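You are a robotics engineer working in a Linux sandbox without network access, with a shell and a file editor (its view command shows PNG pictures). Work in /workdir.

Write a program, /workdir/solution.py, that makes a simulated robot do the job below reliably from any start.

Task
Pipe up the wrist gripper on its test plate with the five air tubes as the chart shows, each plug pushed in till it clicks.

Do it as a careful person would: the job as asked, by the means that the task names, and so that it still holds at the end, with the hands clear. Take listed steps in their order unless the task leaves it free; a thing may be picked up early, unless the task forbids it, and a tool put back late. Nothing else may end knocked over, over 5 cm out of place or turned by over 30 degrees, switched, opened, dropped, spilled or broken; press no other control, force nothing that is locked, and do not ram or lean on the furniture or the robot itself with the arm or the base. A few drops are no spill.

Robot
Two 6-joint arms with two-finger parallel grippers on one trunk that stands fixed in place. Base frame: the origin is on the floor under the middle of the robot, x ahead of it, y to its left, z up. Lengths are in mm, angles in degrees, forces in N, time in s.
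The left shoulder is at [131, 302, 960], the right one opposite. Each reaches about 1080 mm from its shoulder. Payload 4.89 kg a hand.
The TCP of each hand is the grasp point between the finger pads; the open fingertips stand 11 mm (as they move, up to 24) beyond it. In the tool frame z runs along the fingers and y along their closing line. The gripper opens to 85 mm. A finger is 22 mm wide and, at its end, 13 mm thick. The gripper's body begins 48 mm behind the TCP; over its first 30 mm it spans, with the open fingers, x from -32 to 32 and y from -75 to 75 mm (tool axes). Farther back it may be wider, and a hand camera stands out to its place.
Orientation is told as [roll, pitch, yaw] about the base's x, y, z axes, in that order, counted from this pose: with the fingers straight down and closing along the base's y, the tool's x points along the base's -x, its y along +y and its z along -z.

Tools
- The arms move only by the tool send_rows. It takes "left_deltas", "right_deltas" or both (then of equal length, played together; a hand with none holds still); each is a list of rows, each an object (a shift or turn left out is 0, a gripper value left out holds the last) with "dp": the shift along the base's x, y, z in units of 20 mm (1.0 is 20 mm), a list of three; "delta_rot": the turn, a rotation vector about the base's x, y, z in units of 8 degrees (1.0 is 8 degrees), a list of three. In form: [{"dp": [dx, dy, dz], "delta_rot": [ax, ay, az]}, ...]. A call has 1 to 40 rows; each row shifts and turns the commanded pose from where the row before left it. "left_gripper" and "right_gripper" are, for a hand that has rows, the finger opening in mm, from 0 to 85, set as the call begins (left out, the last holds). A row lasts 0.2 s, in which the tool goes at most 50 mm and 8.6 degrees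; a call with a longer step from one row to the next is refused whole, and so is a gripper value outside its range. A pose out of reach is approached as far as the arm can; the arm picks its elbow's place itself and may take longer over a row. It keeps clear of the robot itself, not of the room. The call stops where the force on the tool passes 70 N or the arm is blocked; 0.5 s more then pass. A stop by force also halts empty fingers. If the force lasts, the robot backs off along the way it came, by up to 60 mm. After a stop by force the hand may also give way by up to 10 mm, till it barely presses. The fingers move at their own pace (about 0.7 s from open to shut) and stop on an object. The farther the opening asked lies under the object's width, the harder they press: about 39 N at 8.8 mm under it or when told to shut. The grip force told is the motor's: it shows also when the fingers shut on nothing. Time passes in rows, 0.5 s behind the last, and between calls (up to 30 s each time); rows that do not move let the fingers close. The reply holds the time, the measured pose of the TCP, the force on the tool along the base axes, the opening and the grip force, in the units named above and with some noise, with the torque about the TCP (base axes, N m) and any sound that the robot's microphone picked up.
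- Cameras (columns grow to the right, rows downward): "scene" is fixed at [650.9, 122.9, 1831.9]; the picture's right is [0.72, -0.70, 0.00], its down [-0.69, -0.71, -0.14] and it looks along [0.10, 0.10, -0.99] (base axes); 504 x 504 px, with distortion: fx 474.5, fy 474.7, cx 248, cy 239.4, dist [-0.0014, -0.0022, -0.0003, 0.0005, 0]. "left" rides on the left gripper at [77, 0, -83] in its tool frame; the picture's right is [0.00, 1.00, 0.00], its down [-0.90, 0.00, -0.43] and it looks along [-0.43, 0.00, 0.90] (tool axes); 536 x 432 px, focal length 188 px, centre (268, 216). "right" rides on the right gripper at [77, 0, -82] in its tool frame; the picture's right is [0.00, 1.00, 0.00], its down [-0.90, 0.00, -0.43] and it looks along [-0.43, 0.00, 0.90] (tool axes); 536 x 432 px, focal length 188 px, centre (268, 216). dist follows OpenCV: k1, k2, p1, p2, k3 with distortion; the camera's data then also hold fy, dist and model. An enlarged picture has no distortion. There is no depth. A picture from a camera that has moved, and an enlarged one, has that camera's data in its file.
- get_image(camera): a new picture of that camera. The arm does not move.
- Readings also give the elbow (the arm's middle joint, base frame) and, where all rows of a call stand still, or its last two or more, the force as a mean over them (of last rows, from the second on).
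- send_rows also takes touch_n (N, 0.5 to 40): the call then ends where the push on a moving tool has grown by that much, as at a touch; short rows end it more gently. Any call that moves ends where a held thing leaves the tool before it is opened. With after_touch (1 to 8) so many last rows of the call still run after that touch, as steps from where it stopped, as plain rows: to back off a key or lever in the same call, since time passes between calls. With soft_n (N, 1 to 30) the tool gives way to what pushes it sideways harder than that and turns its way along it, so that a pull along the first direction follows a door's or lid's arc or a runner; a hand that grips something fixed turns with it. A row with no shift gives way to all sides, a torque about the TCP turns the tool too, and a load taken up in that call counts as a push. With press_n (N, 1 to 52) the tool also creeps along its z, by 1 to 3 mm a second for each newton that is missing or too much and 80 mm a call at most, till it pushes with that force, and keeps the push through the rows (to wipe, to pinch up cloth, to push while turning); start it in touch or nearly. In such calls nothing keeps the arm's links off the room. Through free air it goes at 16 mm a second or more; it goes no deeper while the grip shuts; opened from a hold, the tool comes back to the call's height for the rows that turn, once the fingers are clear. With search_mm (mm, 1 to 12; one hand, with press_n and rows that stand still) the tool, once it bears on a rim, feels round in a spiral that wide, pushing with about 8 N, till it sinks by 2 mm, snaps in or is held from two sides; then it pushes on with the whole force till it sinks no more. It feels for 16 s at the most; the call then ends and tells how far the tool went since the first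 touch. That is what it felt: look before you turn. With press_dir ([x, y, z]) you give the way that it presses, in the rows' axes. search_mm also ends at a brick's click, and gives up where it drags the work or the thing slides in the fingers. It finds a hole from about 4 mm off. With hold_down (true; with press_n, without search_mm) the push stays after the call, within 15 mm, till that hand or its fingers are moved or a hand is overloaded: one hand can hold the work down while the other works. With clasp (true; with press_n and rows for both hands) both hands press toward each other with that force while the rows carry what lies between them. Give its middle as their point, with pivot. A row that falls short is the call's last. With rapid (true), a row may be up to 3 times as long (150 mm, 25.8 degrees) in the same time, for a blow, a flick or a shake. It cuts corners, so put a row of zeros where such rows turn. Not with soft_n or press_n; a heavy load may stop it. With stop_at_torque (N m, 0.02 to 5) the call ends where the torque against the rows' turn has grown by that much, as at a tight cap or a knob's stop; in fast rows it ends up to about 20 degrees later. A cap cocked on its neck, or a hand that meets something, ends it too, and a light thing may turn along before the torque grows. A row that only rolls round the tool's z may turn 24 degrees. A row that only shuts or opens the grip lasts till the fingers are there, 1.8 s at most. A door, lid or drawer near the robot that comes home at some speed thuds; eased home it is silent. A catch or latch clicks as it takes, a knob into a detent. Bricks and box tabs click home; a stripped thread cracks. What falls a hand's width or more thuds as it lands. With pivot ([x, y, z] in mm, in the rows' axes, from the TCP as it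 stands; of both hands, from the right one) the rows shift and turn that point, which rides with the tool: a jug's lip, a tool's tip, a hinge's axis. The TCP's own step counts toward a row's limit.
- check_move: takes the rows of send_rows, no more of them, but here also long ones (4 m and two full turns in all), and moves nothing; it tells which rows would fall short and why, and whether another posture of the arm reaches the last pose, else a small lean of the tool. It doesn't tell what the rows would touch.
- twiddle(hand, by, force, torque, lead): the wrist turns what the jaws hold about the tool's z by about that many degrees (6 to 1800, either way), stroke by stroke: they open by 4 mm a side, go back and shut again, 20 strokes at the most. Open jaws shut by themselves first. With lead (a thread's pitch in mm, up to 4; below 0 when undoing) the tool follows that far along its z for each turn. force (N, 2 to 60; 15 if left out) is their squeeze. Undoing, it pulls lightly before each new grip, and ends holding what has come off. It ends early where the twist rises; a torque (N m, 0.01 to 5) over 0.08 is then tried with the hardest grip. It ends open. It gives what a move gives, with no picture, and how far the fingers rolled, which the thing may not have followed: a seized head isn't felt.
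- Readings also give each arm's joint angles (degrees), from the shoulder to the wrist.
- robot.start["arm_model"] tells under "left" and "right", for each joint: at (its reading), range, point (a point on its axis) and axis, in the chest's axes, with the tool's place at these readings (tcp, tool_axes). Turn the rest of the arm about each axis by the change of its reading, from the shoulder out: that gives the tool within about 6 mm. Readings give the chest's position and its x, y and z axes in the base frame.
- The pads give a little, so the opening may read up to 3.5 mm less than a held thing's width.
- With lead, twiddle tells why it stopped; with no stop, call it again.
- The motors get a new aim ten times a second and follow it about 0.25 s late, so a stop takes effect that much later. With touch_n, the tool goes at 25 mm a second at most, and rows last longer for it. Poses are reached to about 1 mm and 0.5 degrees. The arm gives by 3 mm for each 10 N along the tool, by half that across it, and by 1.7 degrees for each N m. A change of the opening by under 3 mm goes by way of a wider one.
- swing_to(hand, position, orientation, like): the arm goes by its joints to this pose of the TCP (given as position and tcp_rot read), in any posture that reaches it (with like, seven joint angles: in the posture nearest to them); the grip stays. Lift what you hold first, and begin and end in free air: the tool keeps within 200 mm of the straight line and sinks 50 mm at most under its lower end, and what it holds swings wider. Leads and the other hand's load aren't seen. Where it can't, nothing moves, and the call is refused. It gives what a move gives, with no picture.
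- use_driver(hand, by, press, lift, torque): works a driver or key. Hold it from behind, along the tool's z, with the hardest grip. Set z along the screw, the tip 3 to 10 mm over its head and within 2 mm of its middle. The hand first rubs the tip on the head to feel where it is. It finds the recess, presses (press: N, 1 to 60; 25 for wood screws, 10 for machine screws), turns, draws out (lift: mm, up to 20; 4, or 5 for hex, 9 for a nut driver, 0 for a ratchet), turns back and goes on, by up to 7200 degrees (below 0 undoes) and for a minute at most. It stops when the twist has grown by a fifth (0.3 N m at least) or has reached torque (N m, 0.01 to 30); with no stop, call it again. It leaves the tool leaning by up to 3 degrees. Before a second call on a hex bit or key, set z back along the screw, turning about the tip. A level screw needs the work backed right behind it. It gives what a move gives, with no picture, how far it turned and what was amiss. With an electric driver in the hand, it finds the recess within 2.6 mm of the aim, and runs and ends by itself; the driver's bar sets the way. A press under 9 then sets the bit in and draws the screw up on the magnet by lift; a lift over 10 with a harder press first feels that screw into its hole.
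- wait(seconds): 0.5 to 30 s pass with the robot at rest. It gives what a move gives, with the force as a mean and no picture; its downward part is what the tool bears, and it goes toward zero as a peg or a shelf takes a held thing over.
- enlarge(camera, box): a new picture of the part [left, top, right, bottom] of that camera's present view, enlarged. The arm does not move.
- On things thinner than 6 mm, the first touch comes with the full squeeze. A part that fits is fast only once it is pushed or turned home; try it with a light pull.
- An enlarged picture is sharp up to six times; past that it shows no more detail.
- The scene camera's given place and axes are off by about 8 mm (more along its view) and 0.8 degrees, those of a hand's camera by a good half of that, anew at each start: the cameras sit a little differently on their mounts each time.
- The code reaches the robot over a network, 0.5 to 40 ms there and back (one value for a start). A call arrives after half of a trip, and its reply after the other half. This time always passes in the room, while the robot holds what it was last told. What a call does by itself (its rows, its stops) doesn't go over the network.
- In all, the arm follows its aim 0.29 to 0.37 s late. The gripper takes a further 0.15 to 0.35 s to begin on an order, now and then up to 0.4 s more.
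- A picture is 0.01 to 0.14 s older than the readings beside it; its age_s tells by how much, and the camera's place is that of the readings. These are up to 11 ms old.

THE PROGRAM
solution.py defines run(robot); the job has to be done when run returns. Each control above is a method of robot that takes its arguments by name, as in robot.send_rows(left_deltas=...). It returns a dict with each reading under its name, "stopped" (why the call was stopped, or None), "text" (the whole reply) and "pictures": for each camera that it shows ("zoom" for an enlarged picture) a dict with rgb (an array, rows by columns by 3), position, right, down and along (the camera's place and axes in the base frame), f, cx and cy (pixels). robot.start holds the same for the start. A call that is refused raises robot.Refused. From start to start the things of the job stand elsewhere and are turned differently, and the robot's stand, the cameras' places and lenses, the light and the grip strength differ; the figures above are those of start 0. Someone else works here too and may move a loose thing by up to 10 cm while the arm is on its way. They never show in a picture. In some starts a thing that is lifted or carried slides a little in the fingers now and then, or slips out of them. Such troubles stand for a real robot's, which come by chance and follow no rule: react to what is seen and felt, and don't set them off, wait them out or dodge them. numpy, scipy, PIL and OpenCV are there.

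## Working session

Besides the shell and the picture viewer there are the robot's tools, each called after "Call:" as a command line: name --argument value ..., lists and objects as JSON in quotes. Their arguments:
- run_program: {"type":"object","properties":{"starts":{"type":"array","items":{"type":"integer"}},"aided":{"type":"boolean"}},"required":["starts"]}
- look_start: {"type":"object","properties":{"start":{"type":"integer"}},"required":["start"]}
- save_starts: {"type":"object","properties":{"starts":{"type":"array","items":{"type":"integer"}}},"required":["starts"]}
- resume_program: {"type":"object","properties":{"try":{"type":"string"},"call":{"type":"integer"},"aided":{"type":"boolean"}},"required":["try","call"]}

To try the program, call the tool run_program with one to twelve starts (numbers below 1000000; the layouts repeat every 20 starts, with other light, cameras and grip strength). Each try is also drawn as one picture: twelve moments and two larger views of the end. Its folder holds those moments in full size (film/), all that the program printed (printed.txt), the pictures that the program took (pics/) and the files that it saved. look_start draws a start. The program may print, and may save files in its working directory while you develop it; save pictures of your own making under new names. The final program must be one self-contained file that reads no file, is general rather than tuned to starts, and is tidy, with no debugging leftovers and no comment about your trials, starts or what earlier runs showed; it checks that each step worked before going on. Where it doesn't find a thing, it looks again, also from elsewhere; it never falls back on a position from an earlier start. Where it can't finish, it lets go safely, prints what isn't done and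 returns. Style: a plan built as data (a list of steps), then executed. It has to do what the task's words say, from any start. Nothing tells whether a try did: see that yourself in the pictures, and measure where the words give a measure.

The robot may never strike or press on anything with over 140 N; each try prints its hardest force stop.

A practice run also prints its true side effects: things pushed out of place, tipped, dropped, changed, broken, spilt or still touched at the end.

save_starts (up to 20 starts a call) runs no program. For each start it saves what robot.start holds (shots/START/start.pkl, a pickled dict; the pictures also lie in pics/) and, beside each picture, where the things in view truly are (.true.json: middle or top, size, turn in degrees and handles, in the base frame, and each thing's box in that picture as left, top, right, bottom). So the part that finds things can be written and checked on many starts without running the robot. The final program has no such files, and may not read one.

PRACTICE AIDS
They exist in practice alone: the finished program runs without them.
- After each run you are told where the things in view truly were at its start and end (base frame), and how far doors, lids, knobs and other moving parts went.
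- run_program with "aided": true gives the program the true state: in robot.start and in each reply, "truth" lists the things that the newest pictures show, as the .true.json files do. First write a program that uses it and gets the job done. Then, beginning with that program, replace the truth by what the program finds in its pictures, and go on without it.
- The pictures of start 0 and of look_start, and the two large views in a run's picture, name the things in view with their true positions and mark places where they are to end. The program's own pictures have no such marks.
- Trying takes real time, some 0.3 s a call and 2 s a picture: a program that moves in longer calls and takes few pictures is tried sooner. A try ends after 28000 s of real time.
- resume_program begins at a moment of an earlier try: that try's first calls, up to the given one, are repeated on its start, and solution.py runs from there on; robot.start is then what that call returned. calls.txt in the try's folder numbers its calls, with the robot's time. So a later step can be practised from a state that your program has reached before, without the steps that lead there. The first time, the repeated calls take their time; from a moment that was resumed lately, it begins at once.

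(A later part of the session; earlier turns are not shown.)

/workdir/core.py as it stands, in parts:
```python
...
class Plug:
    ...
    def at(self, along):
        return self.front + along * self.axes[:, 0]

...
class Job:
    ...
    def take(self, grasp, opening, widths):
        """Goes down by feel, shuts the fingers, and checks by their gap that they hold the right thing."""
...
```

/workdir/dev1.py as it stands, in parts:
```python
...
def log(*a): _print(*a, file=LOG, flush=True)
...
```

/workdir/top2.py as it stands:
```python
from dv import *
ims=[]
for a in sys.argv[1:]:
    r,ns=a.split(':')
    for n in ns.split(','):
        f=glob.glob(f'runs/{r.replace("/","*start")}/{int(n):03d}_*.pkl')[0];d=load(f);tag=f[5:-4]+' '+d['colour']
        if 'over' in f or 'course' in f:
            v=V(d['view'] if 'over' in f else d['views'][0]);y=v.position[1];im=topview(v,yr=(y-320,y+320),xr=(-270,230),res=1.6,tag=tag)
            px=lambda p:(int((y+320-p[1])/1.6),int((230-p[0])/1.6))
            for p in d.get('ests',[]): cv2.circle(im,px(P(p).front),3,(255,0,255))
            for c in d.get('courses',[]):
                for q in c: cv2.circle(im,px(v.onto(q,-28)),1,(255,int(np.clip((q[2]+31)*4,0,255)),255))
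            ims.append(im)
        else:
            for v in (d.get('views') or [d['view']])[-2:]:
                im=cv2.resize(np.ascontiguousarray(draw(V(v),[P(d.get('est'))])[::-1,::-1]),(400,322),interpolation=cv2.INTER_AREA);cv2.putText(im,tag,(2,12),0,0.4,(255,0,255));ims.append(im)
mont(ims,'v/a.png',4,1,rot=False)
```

```bash
cd /workdir; cat > lg.sh <<'EOF'
grep -v "push by\|held\| tube \[\| course \|^rig" runs/$1*start$2/log.txt | grep -v "take left lean [05] at.*w 1[34]\|take.* w [23]\.[0-9]" | sed 's/-26.0//g; s/,-26,/,/g; s/stopped in row/row/; s/: the force on the tool changed.*//; s/  */ /g' | cut -c1-${3:-140}
EOF
sh lg.sh 018 21 | head -60; python3 top2.py 018/21:1,8,10,13,15,18,20,23,26,29,33,34
```

```text
yellow RIGHT OPEN t 49.0 call 31
 1 over (82,172,y0,s1.20) (81,199,y0,s1.18) | true (80,200,y2) (81,172,y-0)
 crossing ['red']
 pull 1639 red left cost 96 [-84.6 245.6 -31. ] -> [-180.2 392.8] twist -10 plug (5,263,y-32)
 5 over (81,173,y0,s1.20) (81,200,y0,s1.15) | true (80,202,y1) (81,174,y1)
 pull 875 yellow left cost 60 [-43.1 205.4 -31. ] -> [-160.7 304.9] twist -43 plug (13,194,y-18)
 8 over (-62,213,y-30,s1.01) | true (-63,229,y-38) (-65,213,y-32)
 9 close (-65.1,213.5,) y-32 p0.0 | true (-64.7,213.3,-25.9) y-32 p0.0 crowd 0.317
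 STOP 146.3 call 81 row 5 (left hand)
 take left lean 0 at [-78.2 221.7 -4.7] err [ 1. -0.4 9.1] w 21.0 slack 1.0
!! Taking the yellow tube: the fingers met something on the way down.
 10 over (-63,212,y-30,s1.01) (-64,223,y-45,s0.94) | true (-64,229,y-38) (-67,213,y-32)
 11 over | true (-64,229,y-38) (-67,213,y-32)
 pull 896 yellow left cost 106 [-150.3 265.2 -31. ] -> [-153.8 45.5] twist -5 plug (-50,80,y9)
 14 over (-69,-7,y-30,s1.14) (-36,235,y30,s1.08) (-135,32,y150,s0.65) | true (-35,233,y25) (-71,-8,y-35)
 15 close (-35.1,233.4,) y25 p0.0 | true (-35.2,232.9,-25.9) y25 p0.0 crowd 0.000
red RIGHT GRIP t 233.9 call 134
 17 over (-5,365,y-15,s1.07) (-12,272,y-30,s1.01) | true (-8,368,y-11) (-12,274,y-24)
 18 close (-12.6,274.7,) y-24 p0.0 | true (-12.1,274.2,-25.9) y-24 p0.0 crowd 0.000
yellow B t 276.1 call 160
 20 over (-134,-69,y-180,s0.82) (-21,-32,y30,s0.77) (-99,-75,y-150,s0.71) | true (-15,-31,y25)
 21 over | true (-15,-31,y25)
 22 close None | true (-29.8,-37.9,-25.9) y-155 p0.0 
 23 over (-135,-68,y-180,s0.84) (-21,-32,y30,s0.77) (-99,-75,y-150,s0.71) | true (-15,-31,y25)
 24 over | true (-15,-31,y25)
 25 over (-134,-69,y-180,s0.80) (-20,-31,y30,s0.77) (-97,-74,y-150,s0.68) | true (-15,-31,y25)
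 26 over | true (-15,-31,y25)
 27 close None | true (-29.8,-37.9,-25.9) y-155 p0.0 
 28 over (-135,-69,y-180,s0.83) (-20,-31,y30,s0.78) (-100,-76,y-150,s0.71) | true (-15,-31,y25)
 29 over | true (-15,-31,y25)
 30 close None | true (-29.8,-37.9,-25.9) y-155 p0.0 
 31 over (-135,-68,y-180,s0.80) (-20,-32,y30,s0.78) (-99,-75,y-150,s0.71) | true (-15,-31,y25)
 32 over | true (-15,-31,y25)
 pull 899 yellow left cost 229 [-140.7 -79.1 -31. ] -> [-151.3 135.1] twist -30 plug (-49,28,y-32)
 take left lean 0 at [-140.9 -78.6 -8.9] err [-0.1 -0.7 2.7] w 12.0 slack 1.5
!! Taking the yellow tube: the fingers met something on the way down.
 35 over (-132,-69,y-180,s0.84) (-20,-33,y30,s0.80) (-96,-76,y-150,s0.70) | true (-14,-31,y26)
 36 over | true (-14,-31,y26)
 pull 900 yellow left cost 239 [-67.1 -56.2 -31. ] -> [-92.7 144.7] twist 29 plug (-56,171,y70)
 take left lean 0 at [-67.1 -56.2 -8.9] err [0. 0.5 3.8] w 11.8 slack 1.5
!! Taking the yellow tube: the fingers met something on the way down.
 39 over (-132,-69,y-180,s0.81) (-20,-32,y30,s0.75) (-96,-76,y-150,s0.69) | true (-14,-31,y26)
 40 over (-9,-35,y15,s1.07) | true (-14,-31,y26)
 pull 829 yellow left cost 292 [-61.4 -51.8 -27. ] -> [-73.8 15.1] twist 17 plug (-38,21,y0)
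 STOP 423.2 call 243 row 3 (left hand)
 43 over (-11,-14,y30,s0.94) (-90,-65,y15,s0.75) (-133,-69,y-165,s0.71) | true (-16,-18,y29)
 pull 897 yellow left cost 300 [-99.4 -61.2 -31. ] -> [-122.5 104. ] twist 47 plug (-49,121,y50)
 take left lean 0 at [-99.4 -61.2 -8.9] err [ 0.5 -0.6 4.1] w 12.6 slack 1.5
!! Taking the yellow tube: the fingers met something on the way down.
!! yellow B no yellow plug could be taken
```

```bash
cd /workdir && python3 top2.py 018/21:1,5,8,14,17,20,40,43
```

```text
(no output)
```

View /workdir/v/a.png

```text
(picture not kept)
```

```bash
cd /workdir && for s in 23 20; do sh lg.sh 018 $s 125 | grep -v "close (\| over | true"; done
```

```text
yellow RIGHT OPEN t 49.4 call 31
 1 over (22,218,y15,s1.09) (30,180,y15,s1.07) | true (20,214,y10) (26,177,y10)
 crossing ['red']
 pull 1289 yellow left cost 37 [-115.9 148.7 -31. ] -> [-173.3 52.2] twist 3 plug (-38,144,y41)
 5 over (-32,101,y15,s1.10) (-39,170,y15,s1.05) | true (-40,172,y21) (-35,102,y21)
red RIGHT GRIP t 135.5 call 79
 9 over (154,171,y0,s1.13) (154,209,y0,s1.12) | true (151,209,y-2) (150,171,y-2)
 pull 464 red left cost 34 [ -0.5 267.7 -31. ] -> [-130.4 368.9] twist 2 plug (44,232,y-19)
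 12 over (15,241,y-15,s1.16) (27,307,y0,s1.00) | true (23,305,y-7) (12,242,y-14)
yellow B t 223.4 call 129
 15 over (-47,161,y45,s1.02) | true (-48,164,y52)
 crossing ['red']
 pull 1681 red left cost 56 [-138.1 123.8 -31. ] -> [-168.1 194.9] twist -16 plug (-60,225,y-14)
 19 over (-46,163,y45,s0.99) | true (-48,164,y52)
red A t 306.9 call 179
 22 over (-44,216,y45,s0.98) | true (-44,220,y53)
green LEFT GRIP t 354.6 call 209
 25 over (-23,-178,y30,s1.11) (-5,-211,y30,s1.11) | true (-26,-180,y31) (-6,-213,y31)
green C t 403.4 call 240
 28 over (-8,-189,y-45,s1.04) | true (-10,-187,y-42)
black LEFT OPEN t 447.1 call 268
 31 over (105,-287,y30,s1.01) | true (101,-290,y28) (119,-323,y28)
 pull 518 black right cost 17 [ -19.6 -328.5 -31. ] -> [-141.4 -231.7] twist -0 plug (1,-268,y-20)
 34 over (-6,-208,y15,s1.06) (70,-331,y-15,s0.98) | true (-9,-207,y19) (68,-327,y-8)
black D t 537.1 call 317
 37 over (-20,-215,y-60,s1.11) | true (-22,-211,y-60)
blue AIR t 587.1 call 348
 41 over (160,284,y-30,s1.17) (142,251,y-30,s1.17) | true (160,285,y-28) (142,252,y-28)
blue P t 634.6 call 380
 44 over (46,209,y45,s1.20) | true (45,208,y46)
 47 gaps {'LEFT OPEN': -0.2, 'LEFT GRIP': -0.4, 'RIGHT GRIP': 0.0, 'RIGHT OPEN': 0.0}
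 48 gaps {'AIR': -0.6, 'P': -0.6, 'A': 0.0, 'B': 0.5, 'C': -0.1, 'D': -0.5}
yellow RIGHT OPEN t 48.8 call 31
 1 over (43,221,y-15,s1.02) (27,187,y-15,s1.00) | true (39,220,y-22) (25,184,y-22)
red RIGHT GRIP t 91.6 call 57
 5 over (184,277,y0,s1.13) (184,314,y0,s1.13) | true (180,315,y-0) (180,277,y-0)
yellow B t 145.0 call 90
 8 over (-31,167,y45,s1.02) | true (-29,169,y47)
red A t 191.7 call 120
 11 over (-56,223,y60,s1.02) | true (-54,223,y54)
green LEFT GRIP t 240.5 call 151
 14 over (190,-204,y0,s1.13) (177,-160,y0,s1.11) | true (173,-160,y3) (187,-203,y3)
 crossing ['black']
 pull 358 black right cost 69 [ 22.9 -248. -29. ] -> [-157.8 -321.1] twist -3 plug (113,-270,y1)
 18 over (120,-168,y15,s1.15) (117,-218,y15,s1.11) | true (116,-170,y13) (114,-220,y11)
 crossing ['black']
 pull 1443 green left cost 172 [ -24.9 -198.3 -31. ] -> [-163.1 -128.2] twist -15 plug (-14,-163,y-18)
 take left lean 0 at [ -24.9 -197.8 -8.9] err [-1.3 0. 0.2] w 4.0 slack 1.5
 22 over (-17,-143,y-15,s1.11) (42,-209,y-15,s1.00) | true (-15,-142,y-13) (38,-205,y-8)
 crossing ['black']
 pull 1716 green left cost 62 [-117. -125.9 -31. ] -> [-180.6 -73.1] twist -41 plug (-81,-133,y-40)
 26 over (28,-202,y-15,s1.18) (-48,-115,y-15,s1.15) | true (-47,-116,y-18) (26,-201,y-14)
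green C t 405.5 call 241
 30 over (40,-203,y-30,s1.08) | true (39,-204,y-36)
black LEFT OPEN t 445.7 call 267
 33 over (5,-251,y-45,s1.06) (-94,-306,y-60,s1.00) | true (3,-250,y-48) (-97,-305,y-65)
black D t 489.7 call 295
 36 over (-105,-289,y-90,s0.94) | true (-103,-286,y-85)
blue AIR t 533.7 call 324
 40 over (12,367,y0,s1.04) (16,329,y0,s1.03) | true (10,369,y6) (14,331,y6)
blue P t 580.6 call 356
 43 over (25,221,y60,s1.01) | true (27,222,-25,y54)
 46 gaps {'LEFT OPEN': -0.4, 'LEFT GRIP': 0.2, 'RIGHT GRIP': -0.0, 'RIGHT OPEN': 0.2}
 47 gaps {'AIR': -0.7, 'P': -1.2, 'A': -0.0, 'B': 0.3, 'C': -0.2, 'D': -0.2}
```

```bash
cd /workdir && wc -l src/*.py dev1.py && cat src/a_head.py src/b_arm.py
```

```text
  192 src/a_head.py
  140 src/b_arm.py
  119 src/c_rig.py
  233 src/d_plug.py
  579 src/e_job.py
  134 dev1.py
 1397 total
"""Pipes up the wrist gripper on its test plate with five air tubes.

Lengths are in mm, angles in degrees, forces in N. All planning is done in the rig's frame, which is
measured at the outset: its origin lies between the mouths of the gripper's ports, x points into the
ports, y to the left and z up.
"""
from dataclasses import dataclass

import cv2
import numpy as np
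from scipy.optimize import least_squares
from scipy.spatial.distance import cdist
from scipy.spatial.transform import Rotation

# The piping chart as a list of stages, each a list of steps. A tube arches from the manifold over the gripper's
# ports, so those that it will cover come first. No loose end is left lying where the next tubes are drawn across.
PLAN = [
    [('yellow', 'RIGHT OPEN'), ('red', 'RIGHT GRIP'), ('yellow', 'B'), ('red', 'A')],
    [('green', 'LEFT GRIP'), ('green', 'C')],
    [('black', 'LEFT OPEN'), ('black', 'D')],
    [('blue', 'AIR'), ('blue', 'P')],
]
TUBE_LENGTHS = {'blue': 280, 'red': 450, 'yellow': 450, 'green': 450, 'black': 450}
COLOURS = list(TUBE_LENGTHS)

# The rig's build: the mouths of its ports, and its solid parts as boxes (lowest and highest corner).
PORTS = {name: np.array(place, float) for name, place in {
    'LEFT OPEN': (0, 88, 0), 'LEFT GRIP': (0, 46, 0), 'RIGHT GRIP': (0, -46, 0), 'RIGHT OPEN': (0, -88, 0),
    'AIR': (84, 106, 67), 'P': (84, 48, 67), 'A': (84, 10, 67), 'B': (84, -28, 67), 'C': (84, -66, 67),
    'D': (84, -104, 67)}.items()}
BENCH = -33.0
BENCH_HEIGHT = 750.0  # a usual bench's, only to aim the first look
RIG = {
    'plate': ((-2, -145, BENCH), (148, 145, -25)),
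    'left ports': ((0, 34, -25), (18, 100, 12)),
    'right ports': ((0, -100, -25), (18, -34, 12)),
    'gripper': ((18, -113, -25), (69, 113, 17)),
    'jaws': ((22, -135, -25), (65, 135, 12)),
    'flange': ((23, -20, -25), (64, 20, 25)),
    'manifold ports': ((84, -116, -25), (102, 118, 79)),
    'manifold': ((102, -123, -25), (143, 127, 83)),
    'valves': ((143, -100, -25), (170, 10, 83)),
}
# The hands keep to the clear part of the bench around the rig; the charts and other fixtures stand beyond it.
BEYOND = [((229, -700, BENCH), (400, 260, 330)), ((170, -700, BENCH), (400, -375, 330)),
          ((-220, -700, BENCH), (400, -415, 130)), ((-220, 490, BENCH), (400, 700, 130))]
WORK_AREA = ((-185, -330, BENCH - 5), (150, 440, 100))
HANDY_AREA = ((-130, -300, BENCH - 5), (120, 420, 0))
CLEAR_HEIGHT = 135.0

# A plug as circles (place along its axis from the barrel's front, radius).
BARREL = ((0, 6.5), (-0.5, 7), (-25, 7), (-29.7, 4))
STEM = ((0, 3), (13.5, 3), (14, 2.5))
RADIUS, STEM_LENGTH, TUBE_RADIUS = 7.0, 14.0, 2.0
HOLD = -15.5  # where the pads' middle takes the barrel
PACE = 8.0  # between the points of a tube's course
PLUG_POINTS = 5  # so many of them a plug takes up
TUBE_FRICTION, PLUG_FRICTION = 1.5e-5, 1e-4  # on the bench, for each 16 mm, over the bending stiffness
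# Hues against the bench's own colour, as log(red / green) + j log(blue / green).
HUES = {'blue': -0.63 + 0.13j, 'red': 0.98 - 0.1j, 'yellow': 0.15 - 0.8j, 'green': -0.63 - 0.49j, 'steel': 0.1 - 0.1j}

DOWN = np.diag([-1.0, 1.0, -1.0])
X, Y, Z = np.eye(3)


class Trouble(Exception):
    """A step did not work out."""


def turn(*vector):
    return Rotation.from_rotvec(np.radians(vector)).as_matrix()


def turn_vector(matrix):
    return np.degrees(Rotation.from_matrix(matrix).as_rotvec())


def attitude(yaw=0.0, tilt=0.0, roll=0.0):
    """Tool axes with the fingers pointing down, leaning forward by tilt and heading along yaw."""
    return turn(0, 0, yaw) @ turn(0, -tilt, 0) @ turn(roll, 0, 0) @ DOWN


def unit(vector):
    return vector / np.linalg.norm(vector, axis=-1, keepdims=True)


def heading(yaw):
    return np.stack([np.cos(np.radians(yaw)), np.sin(np.radians(yaw)), np.zeros_like(yaw)], -1)


def bearing(vector):
    return np.degrees(np.arctan2(vector[..., 1], vector[..., 0]))


def wrap(angle, period=360):
    return (angle + period / 2) % period - period / 2


def grid(*axes):
    return np.stack(np.meshgrid(*axes, indexing='ij'), -1).astype(float)


def sample(image, uv):
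    """Interpolates an image at pixel positions; what lies outside of it reads as its border."""
    uv = np.asarray(uv, np.float32)
    count = uv.size // 2
    rows = np.resize(uv, (count // 1024 + 1, 1024, 2))
    values = cv2.remap(image, rows, None, cv2.INTER_LINEAR, borderMode=cv2.BORDER_REPLICATE)
    return values.reshape((-1,) + image.shape[2:])[:count].reshape(uv.shape[:-1] + image.shape[2:])


def ramp(value, low, high):
    return np.clip((value - low) / (high - low), 0, 1)


def within(points, boxes, margin=0.0):
    """Which points lie in any of the boxes."""
    inside = np.zeros(points.shape[:-1], bool)
    for low, high in boxes:
        inside |= ((points > np.subtract(low, margin)) & (points < np.add(high, margin))).all(-1)
    return inside


class Frame:
    """The rig's frame within the robot's base frame."""

    def __init__(self):
        self.origin, self.axes = np.zeros(3), np.eye(3)

    def shift(self, offset, yaw):
        self.origin, self.axes = self.origin + self.axes @ offset, self.axes @ turn(0, 0, yaw)

    def from_base(self, position, axes):
        return self.axes.T @ (position - self.origin), self.axes.T @ axes

    def to_base(self, position, axes):
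        return self.origin + self.axes @ position, self.axes @ axes


class View:
    """A picture and the camera that took it (axes: right, down, along)."""

    def __init__(self, picture, position, axes, bench_colour=None):
        self.rgb, self.bench_colour = picture['rgb'].astype(np.float32), bench_colour
        self.f, self.centre = picture['f'], np.array([picture['cx'], picture['cy']])
        self.position, self.axes, self.maps = position, axes, {}

    def project(self, points):
        local = (np.asarray(points) - self.position) @ self.axes
        return self.centre + self.f * local[..., :2] / np.maximum(local[..., 2:], 1.0)

    def onto(self, point, height):
        """Where the line of sight through a point meets a level plane."""
        ray = point - self.position
        return self.position + ray * (height - self.position[2]) / ray[..., 2:]

    def shows(self, uv):
        return ((uv >= 0) & (uv <= np.array(self.rgb.shape[1::-1]) - 1)).all(-1)

    def read(self, image, points, unseen=0.0):
        """The values of an image of this view at points in space."""
        uv = self.project(points)
        return np.where(self.shows(uv).T, sample(image, uv).T, unseen).T

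    def likeness(self, colour):
        """How much each pixel looks like a tube of this colour, or like a plug's steel stem, from 0 to 1."""
        if colour not in self.maps:
            red, green, blue = np.log((cv2.GaussianBlur(self.rgb, (0, 0), 0.6) + 8) / (self.bench_colour + 8)).T
            hue, light = red - green + 1j * (blue - green), np.max([red, green, blue], 0)
            if colour == 'black':  # it is a little warmer than the shadows on the bench
                dark = light + 3 * (blue - red)
                thin = cv2.morphologyEx(dark, cv2.MORPH_BLACKHAT, np.ones((9, 9)))  # blur makes thin things paler
                thin *= 0.5 + 0.6 * ramp(cv2.dilate(np.abs(hue), np.ones((5, 5))), 0.45, 0.25)  # not a tube's shadow
                like = ramp(light, -0.25, -0.55) * ramp(dark - thin, -0.8, -1.2) * ramp(np.abs(hue), 0.45, 0.3)
            elif colour == 'steel':
                like = ramp(light, -1.0, -0.6) * ramp(np.abs(hue - HUES[colour]), 0.3, 0.15)
            else:
                hue = hue / HUES[colour]
                like = ramp(hue.real, 0.25, 0.65) * ramp(np.abs(np.angle(hue, deg=True)), 26, 16)
            self.maps[colour] = np.ascontiguousarray(like.T, np.float32)
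        return self.maps[colour]

    def hidden(self, points, boxes, margin):
        """Which points lie in or behind any of the boxes."""
        rays = points - self.position + 1e-9
        behind = np.zeros(points.shape[:-1], bool)
        for low, high in boxes:
            near, far = ((np.add(side, pad) - self.position) / rays for side, pad in ((low, -margin), (high, margin)))
            behind |= np.minimum(near, far).max(-1) < np.minimum(np.maximum(near, far).min(-1), 1)
        return behind


class Chain:
    """An arm's kinematics, to tell which poses it reaches."""

    def __init__(self, model, chest):
        joints = [i for i, axis in enumerate(model['axis']) if any(axis)]
        self.rest, self.limits, self.axes, points = (
            np.array(model[key], float)[joints] for key in ('at', 'range', 'axis', 'point'))
        self.points, self.tcp, self.tool = points + chest, model['tcp'] + chest, np.array(model['tool_axes']).T
        self.limits[2, 0] = 15  # the elbow stays bent

    def forward(self, angles):
        axes, shift, points, directions = np.eye(3), np.zeros(3), [], []
        turns = Rotation.from_rotvec(self.axes * np.radians(angles - self.rest)[:, None]).as_matrix()
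        for joint, point, axis in zip(turns, self.points, self.axes):
            points.append(axes @ point + shift)
            directions.append(axes @ axis)
            shift, axes = shift + axes @ (point - joint @ point), axes @ joint
        return axes @ self.tcp + shift, axes @ self.tool, np.array(points), np.array(directions)

    def reaches(self, position, axes):
        angles = self.rest
        for _ in range(30):
            tcp, tool, points, directions = self.forward(angles)
            error = np.r_[position - tcp, 300 * np.radians(turn_vector(axes @ tool.T))]
            if np.linalg.norm(error) < 1:
                return True
            jacobian = np.r_[np.cross(directions, tcp - points).T, 300 * directions.T]
            step = np.degrees(jacobian.T @ np.linalg.solve(jacobian @ jacobian.T + 100 * np.eye(6), error))
            angles = np.clip(angles + step * min(1, 20 / np.abs(step).max()), *self.limits.T)
        return False


class Arm:
    """One arm with its gripper and camera, commanded in the rig's frame."""

    CAMERA_PLACE = np.array([77.0, 0.0, -82.5])
    CAMERA_AXES = turn(0, -25.5, 0) @ turn(0, 0, 90)

    def __init__(self, robot, name, frame):
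        self.robot, self.name, self.frame, self.reply = robot, name, frame, robot.start
        self.chest = np.array(robot.start['chest position'], float)
        self.chain = Chain(robot.start['arm_model'][name], self.chest)
        self.lens = robot.start['pictures'][name]
        self.mount = np.zeros(6)  # how the camera sits off its nominal place: a shift and a turn
        self.commanded = self.measured
        self.bench_colour = None
        self.clicks = self.pops = 0

    @property
    def measured(self):
        angles = self.reply[self.name + '_tcp_rot']
        return (np.array(self.reply[self.name + '_position'], float),
                Rotation.from_euler('xyz', angles, degrees=True).as_matrix() @ DOWN)

    @property
    def pose(self):
        return self.frame.from_base(*self.measured)

    @property
    def aim(self):
        return self.frame.from_base(*self.commanded)

    @property
    def width(self):
        return self.reply[self.name + '_gripper_width']

    @property
    def force(self):
        return self.frame.axes.T @ self.reply[self.name + '_ft_force']

    def reaches(self, position, axes):
        return self.chain.reaches(*self.frame.to_base(position, axes))

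    def move(self, position, axes=None, step=45.0, rest=0, grip=None, **options):
        """Goes straight to a pose, by step mm a row, and tells whether the move ran to its end."""
        goal = self.frame.to_base(np.asarray(position, float), self.aim[1] if axes is None else axes)
        shift, twist = goal[0] - self.commanded[0], turn_vector(goal[1] @ self.commanded[1].T)
        count = int(max(np.linalg.norm(shift) / step, np.linalg.norm(twist) / 8)) + 1
        rows = [{'dp': list(shift / count / 20), 'delta_rot': list(twist / count / 8)}] * count + [{}] * rest
        if grip is not None:
            options[self.name + '_gripper'] = grip
        for first in range(0, len(rows), 40):
            self.reply = self.robot.send_rows(**{self.name + '_deltas': rows[first:first + 40]}, **options)
            text = self.reply['text']
            sounds = ' '.join(line for line in text.splitlines() if 'heard' in line)
            self.clicks += 'snap' in sounds or 'click' in sounds
            self.pops += 'pop' in sounds
            if self.reply['stopped'] or 'out of reach' in text or 'search_mm' in options:
                self.commanded = self.measured
                return False
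        self.commanded = goal
        return True

    def nudge(self, offset, **options):
        return self.move(self.aim[0] + offset, **options)

    def settle_at(self, position, tolerance):
        """Corrects the small error that a move leaves."""
        for _ in range(4):
            error = position - self.pose[0]
            if (np.abs(error) < tolerance).all():
                return
            self.nudge(error, rest=1)
        if np.linalg.norm(position - self.pose[0]) > 2:
            raise Trouble(f'the {self.name} hand did not get to its place')

    def grip(self, opening):
        self.nudge(np.zeros(3), grip=opening, rest=4)
        return self.width

    def camera(self, position, axes, mount=None):
        mount = self.mount if mount is None else mount
        return position + axes @ (self.CAMERA_PLACE + mount[:3]), axes @ turn(*mount[3:]) @ self.CAMERA_AXES

    def look(self, target, zoom):
        """An enlarged picture around a point."""
        size = np.array(self.lens['rgb'].shape[1::-1])
        middle = View(self.lens, *self.camera(*self.pose)).project(target)
        corner = np.clip(middle - size / zoom / 2, 0, size - size / zoom)
        box = [round(float(value)) for value in (*corner, *(corner + size / zoom))]
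        picture = self.robot.enlarge(camera=self.name, box=box)['pictures']['zoom']
        view = View(picture, *self.camera(*self.pose), self.bench_colour)
        view.hand = self.measured
        return view

    def travel(self, position, axes, **options):
        """Goes to a pose by way of a height that is clear of the rig and its tubes."""
        here = self.aim[0]
        if np.linalg.norm((position - here)[:2]) > 1 and min(here[2], position[2]) < CLEAR_HEIGHT:
            if here[2] < CLEAR_HEIGHT:
                self.move([*here[:2], CLEAR_HEIGHT])
            if position[2] < CLEAR_HEIGHT:
                self.move([*position[:2], CLEAR_HEIGHT], axes)
        return self.move(position, axes, **options)

    def park(self):
        side = 1 if self.name == 'left' else -1
        self.travel(*self.frame.from_base(self.chest + (480, 440 * side, 100), DOWN))
```

```bash
cd /workdir && cat src/d_plug.py
```

```text
@dataclass
class Plug:
    """A plug's pose: the middle of its barrel's front face, and the heading and rise of its stem."""
    front: np.ndarray
    yaw: float
    pitch: float = 0.0
    score: float = 0.0  # how clearly it shows: about 1 for a plug in full view

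    @property
    def axes(self):
        return turn(0, 0, self.yaw) @ turn(0, -self.pitch, 0)

    @property
    def vector(self):
        return np.r_[self.front, self.yaw, self.pitch]

    def at(self, along):
        return self.front + along * self.axes[:, 0]

    def moved(self, change):
        return Plug(self.front + change[:3], self.yaw + change[3], self.pitch + change[4])


def plug_filter(yaw, pitch):
    """Weights that respond to a barrel with a tube behind it and nothing of its colour beside or ahead of it."""
    along, across, _ = (grid(*[np.arange(-42, 42.1, pitch)] * 2, [0])[:, :, 0] @ turn(0, 0, yaw)).T
    along, across = along.T, np.abs(across.T)
    zones = [(1.0, (np.abs(along) < 11) & (across > 2.5) & (across < 6.5)),
             (-0.5, (np.abs(along) < 16) & (across > 11) & (across < 15)),
             (-0.4, (along > 19) & (along < 30) & (across < 5)),
             (-0.2, (along < -22) & (along > -32) & (across > 5) & (across < 9)),
             (0.25, (along < -20) & (along > -38) & (across < 2.5))]
    return np.float32(sum(weight * zone / zone.sum() for weight, zone in zones))


def spot_plugs(views, colour, middle, half, heights, screens):
    """Rough poses of the plugs that all views show around middle, likeliest first. Screens are boxes to ignore."""
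    pitch, yaws = 1.5, np.arange(-180, 180, 15)
    filters = [plug_filter(yaw, pitch) for yaw in yaws]
    likeness = [view.likeness(colour) for view in views]
    found = []
    for height in heights:
        plane = grid(*[np.arange(c - h, c + h, pitch) for c, h in zip(middle, half)], [height])[:, :, 0]
        overhead = np.min([view.read(image, plane) * ~view.hidden(plane, screens, 1.5)
                           for view, image in zip(views, likeness)], 0).astype(np.float32)
        scores = np.array([cv2.filter2D(overhead, -1, kernel, borderType=cv2.BORDER_CONSTANT) for kernel in filters])
        best = scores.max(0)
        for i, j in np.argwhere((best > 0.65) & (best == cv2.dilate(best, np.ones((9, 9))))):
            yaw = float(yaws[scores[:, i, j].argmax()])
            found.append(Plug(plane[i, j] + 13.5 * heading(yaw), yaw, score=best[i, j]))
    plugs = []
    for plug in sorted(found, key=lambda plug: -plug.score):
        if all(np.linalg.norm((plug.at(-13) - other.at(-13))[:2]) > 13 for other in plugs):
            plugs.append(plug)
    return plugs


def outline(view, plug, circles, count=70):
    """Points (in the plug's axes) along the outline of a part of a plug, and the picture's outward normals there."""
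    angles = np.linspace(0, 2 * np.pi, 48, endpoint=False)
    points = np.concatenate([np.c_[0 * angles + along, radius * np.cos(angles), radius * np.sin(angles)]
                             for along, radius in circles])
    uv = view.project(plug.front + points @ plug.axes.T)
    hull = cv2.convexHull(np.float32(uv), returnPoints=False).ravel()
    hull = np.r_[hull, hull[0]]
    sides = np.diff(uv[hull], axis=0)
    lengths = np.r_[0, np.cumsum(np.linalg.norm(sides, axis=1))]
    stations = (np.arange(count) + 0.5) / count * lengths[-1]
    normals = unit(sides[np.searchsorted(lengths, stations) - 1] @ [[0, -1], [1, 0]])
    return np.array([np.interp(stations, lengths, points[hull, k]) for k in range(3)]).T, normals


def find_edges(view, colour, plug, reach, held):
    """Where a barrel's colour or a stem's steel ends, within reach mm of its expected outline."""
    points, normals = outline(view, plug, STEM if colour == 'steel' else BARREL)
    if held:  # the pads darken the barrel's flanks, and the barrel hides the stem's root
        seen = points[:, 0] > 9 if colour == 'steel' else np.abs(points[:, 1]) < 6.3
        points, normals = points[seen], normals[seen]
    scale = view.f / ((plug.front - view.position) @ view.axes[:, 2])
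    offsets = np.arange(-reach - 1, reach + 1.01, 0.0625)
    uv = view.project(plug.front + points @ plug.axes.T)
    lines = uv[:, None] + scale * offsets[:, None] * normals[:, None]
    like, tones = sample(view.likeness(colour), lines), sample(np.sqrt(cv2.GaussianBlur(view.rgb, (0, 0), 0.8)), lines)
    inner, outer = like[:, 4:-28], like[:, 28:-4]
    drop = inner * (1 - 0.6 * outer) if colour == 'steel' else np.maximum(inner - outer, 0)
    if colour == 'black':  # its shadow looks black too, but is lighter
        drop = np.maximum(drop, inner * ramp(tones[:, 28:-4, 2] / (tones[:, 4:-28, 2] + 0.1), 1.08, 1.25))
    strength = drop * np.linalg.norm(tones[:, 18:-14] - tones[:, 14:-18], axis=-1)
    peak = (strength * np.exp(-0.5 * (offsets[16:-16] / reach) ** 2)).argmax(1)
    good = drop[np.arange(len(peak)), peak] > 0.33
    return view, points[good], normals[good] / scale, (uv + scale * offsets[16 + peak, None] * normals)[good], len(good)


def fit_plug(plug, views, colour, expected=None):
    """Refines a plug's pose on its outline, and gives the share of the outline that matches.

    A lying plug takes two views. For one that the fingers hold, one view and the expected pose are enough.
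    """
    held = expected is not None
    anchor, leeway = (expected, (12, 3, 3, 3, 25)) if held else (plug, (40, 40, 40, 90, 60))
    for reach in (3, 2, 1, 0.5) if held else (6, 4, 3, 2, 1.5, 1):
        edges = [find_edges(view, part, plug, reach, held) for view in views for part in (colour, 'steel')[:1 + held]]

        def misses(change):
            trial = plug.moved(change)
            return [((view.project(trial.front + points @ trial.axes.T) - pixels) * normals).sum(1)
                    for view, points, normals, pixels, _ in edges]

        def errors(change):
            return np.concatenate(misses(change) + [(plug.vector + change - anchor.vector) / leeway / 4])

        change = least_squares(errors, np.zeros(5), loss='cauchy', f_scale=0.25 * reach).x
        match = min((np.abs(miss) < 0.6 * reach).sum() / edge[-1] for miss, edge in zip(misses(change), edges))
        plug = plug.moved(change)
    return plug, match


def fit_held(expected, view, colour):
    """Like fit_plug, for a plug between the fingers that may have slid or turned there."""
    best = fit_plug(expected, [view], colour, expected)
    if best[1] < 0.85:
        for along, pitch in grid([-5, 0, 5], [-24, -12, 0, 12, 24]).reshape(-1, 2):
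            guess = Plug(expected.at(HOLD + along), 0.0, expected.pitch + pitch)
            guess.front = guess.at(-HOLD)
            best = max(best, fit_plug(guess, [view], colour, expected), key=lambda fit: fit[1])
    return best


def trace_tube(view, colour, start, yaw):
    """Follows a tube through a view from a point on it, and gives its course as if it lay on the bench."""
    point, like = view.onto(start, BENCH + TUBE_RADIUS), view.likeness(colour)
    like = like - cv2.morphologyEx(like, cv2.MORPH_OPEN, np.ones((17, 17)))  # broad patches are no tubes
    bends, stretch = np.arange(-45, 46, 5.0), np.arange(2, 12.1, 2)[:, None]
    course, faint = [point], 0
    while len(course) < TUBE_LENGTHS[colour] / PACE + 10 and faint < 3:
        first = point + heading(yaw + bends)[:, None, None] * stretch
        second = first[:, :, -1:] + heading(yaw + bends[:, None] + bends)[:, :, None] * stretch
        score = sum(view.read(like, leg).mean(-1) for leg in (first, second)) / 2
        best = (score - 0.002 * np.abs(bends[:, None]) - 0.002 * np.abs(bends)).max(1).argmax()
        faint = faint + 1 if score[best].max() < 0.3 else 0
        yaw += bends[best]
        point = point + PACE * heading(yaw)
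        course.append(point)
    return np.array(course[:len(course) - faint])


def raise_course(course, views, colour):
    """Lifts the points of a course that was traced in one view to the heights at which a second view shows them."""
    heights = np.arange(BENCH + TUBE_RADIUS, 100, 2.0)
    points = views[0].onto(course[:, None], heights[:, None])
    misfit = 0.003 * (heights - heights[0]) - views[1].read(views[1].likeness(colour), points)
    bending = 0.015 * (heights[:, None] - heights) ** 2
    totals = [misfit[0]]
    for row in misfit[1:]:
        totals.append(row + (totals[-1] + bending).min(1))
    levels = [totals[-1].argmin()]
    for total in totals[-2::-1]:
        levels.append((total + bending[levels[-1]]).argmin())
    return points[np.arange(len(course)), levels[::-1]]


def fit_tube(view, colour, point, yaw):
    """A point on the tube and its heading there, next to where it is expected, or None if it isn't there."""
    lines = grid(np.arange(-12, 12.1, 0.5), np.arange(-24, 25, 4)).reshape(-1, 2)
    middles, ahead = point + lines[:, :1] * heading(yaw + 90), heading(yaw + lines[:, 1])
    strips = middles[:, None] + ahead[:, None] * np.arange(-12, 13, 2)[:, None]
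    aside = heading(yaw + lines[:, 1] + 90)[:, None]
    score = sum(weight * view.read(view.likeness(colour), strips + offset * aside).mean(1)
                for offset, weight in ((-6, -0.3), (-1.3, 0.4), (0, 0.2), (1.3, 0.4), (6, -0.3)))
    best = (score - 0.01 * np.abs(lines[:, 0])).argmax()
    return (middles[best], yaw + lines[best, 1]) if score[best] > 0.35 else None


def clutter(views, colours, middle, yaw, along, across):
    """The share that tubes and plugs cover of two strips of the bench, one on each side of a line."""
    half = grid(np.arange(*along, 2), np.arange(*across, 1.5), [0]).reshape(-1, 3)
    points = np.r_[middle[:2], max(middle[2] - 3, BENCH + 3)] + np.r_[half, half * (1, -1, 1)] @ turn(0, 0, yaw).T
    return np.min([np.max([view.read(view.likeness(colour), points, 0.3) for colour in colours], 0)
                   for view in views], 0).mean()


def room_map(view, colours):
    """Gives a function that tells how far points on the bench lie from the nearest tube of these colours."""
    corner, pitch = np.array([-214, -480]), 2
    plane = grid(np.arange(corner[0], 230, pitch), np.arange(corner[1], 560, pitch), [BENCH + 3])[:, :, 0]
    like = np.max([view.read(view.likeness(colour), plane) for colour in colours], 0)
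    free = (like < 0.5) | view.hidden(plane, RIG.values(), 5)
    distances = pitch * cv2.distanceTransform(np.uint8(free), cv2.DIST_L2, 3)
    return lambda points: sample(distances, ((points[..., :2] - corner) / pitch)[..., ::-1])


def drawn(nodes, frictions, pinches, shifts, twists, steps=7):
    """Where the nodes of a tube (x + jy) come to lie after each of a batch of pulls.

    The tube is a springy rod that slides on the bench; the frictions are given against its bending stiffness.
    """
    count, links = len(pinches), len(nodes) - 1
    lengths, rest = np.abs(np.diff(nodes)), np.unwrap(np.angle(np.diff(nodes)))
    spans = np.tri(links + 1, links, -1)
    spans = (spans - spans[pinches][:, None]) * lengths
    # The unknowns are the turn of each link and the shift of the pinched node.
    bends = np.diff(np.eye(links, links + 2), axis=0)
    stiffness = bends.T @ bends / lengths.mean()
    driven = np.eye(links + 2)[pinches] + np.r_[np.zeros(links), 1, 1]
    drive = np.c_[np.tile(np.radians(twists)[:, None], links), shifts.real, shifts.imag] / steps
    state, slides = np.zeros((count, links + 2)), np.ones((count, links + 1))
    for grip in [1000] * steps + [0, 0]:
        rates = np.concatenate([1j * spans * np.exp(1j * (rest + state[:, None, :links])),
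                                np.tile([1, 1j], (count, links + 1, 1))], -1)
        rates, slides = np.concatenate([rates.real, rates.imag], 1), slides + 5
        for _ in range(3):
            drag = rates.transpose(0, 2, 1) * np.tile(frictions / (slides + 0.1), 2)[:, None] @ rates
            change = np.linalg.solve(stiffness + drag + grip * driven[:, None] * np.eye(links + 2),
                                     (grip * driven * drive - state @ stiffness)[..., None])
            slides = np.hypot(*np.split((rates @ change)[..., 0], 2, axis=1))
        state += change[..., 0]
    places = (spans * np.exp(1j * (rest + state[:, None, :links]))).sum(-1)
    return places + (nodes[pinches] + state[:, links:] @ (1, 1j))[:, None]


def after_pulls(course, anchors, indices, shifts, twists):
    """Every second point of a course after each of a batch of pulls; anchors holds its other end's place, if fixed."""
    points = course[::2]
    frictions = np.full(len(points), TUBE_FRICTION)
    frictions[:3] = PLUG_FRICTION
    for anchor in anchors:
        points = np.r_[points, np.linspace(points[-1], anchor, 9)[1:]]
        frictions = np.r_[frictions, np.zeros(6), 1, 1]
    frictions[-3:] = np.maximum(frictions[-3:], PLUG_FRICTION)
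    nodes = drawn(points @ (1, 1j, 0), frictions, indices // 2, shifts @ (1, 1j, 0), twists)[:, :len(course[::2])]
    return np.stack([nodes.real, nodes.imag, np.full(nodes.shape, BENCH + RADIUS)], -1)
```

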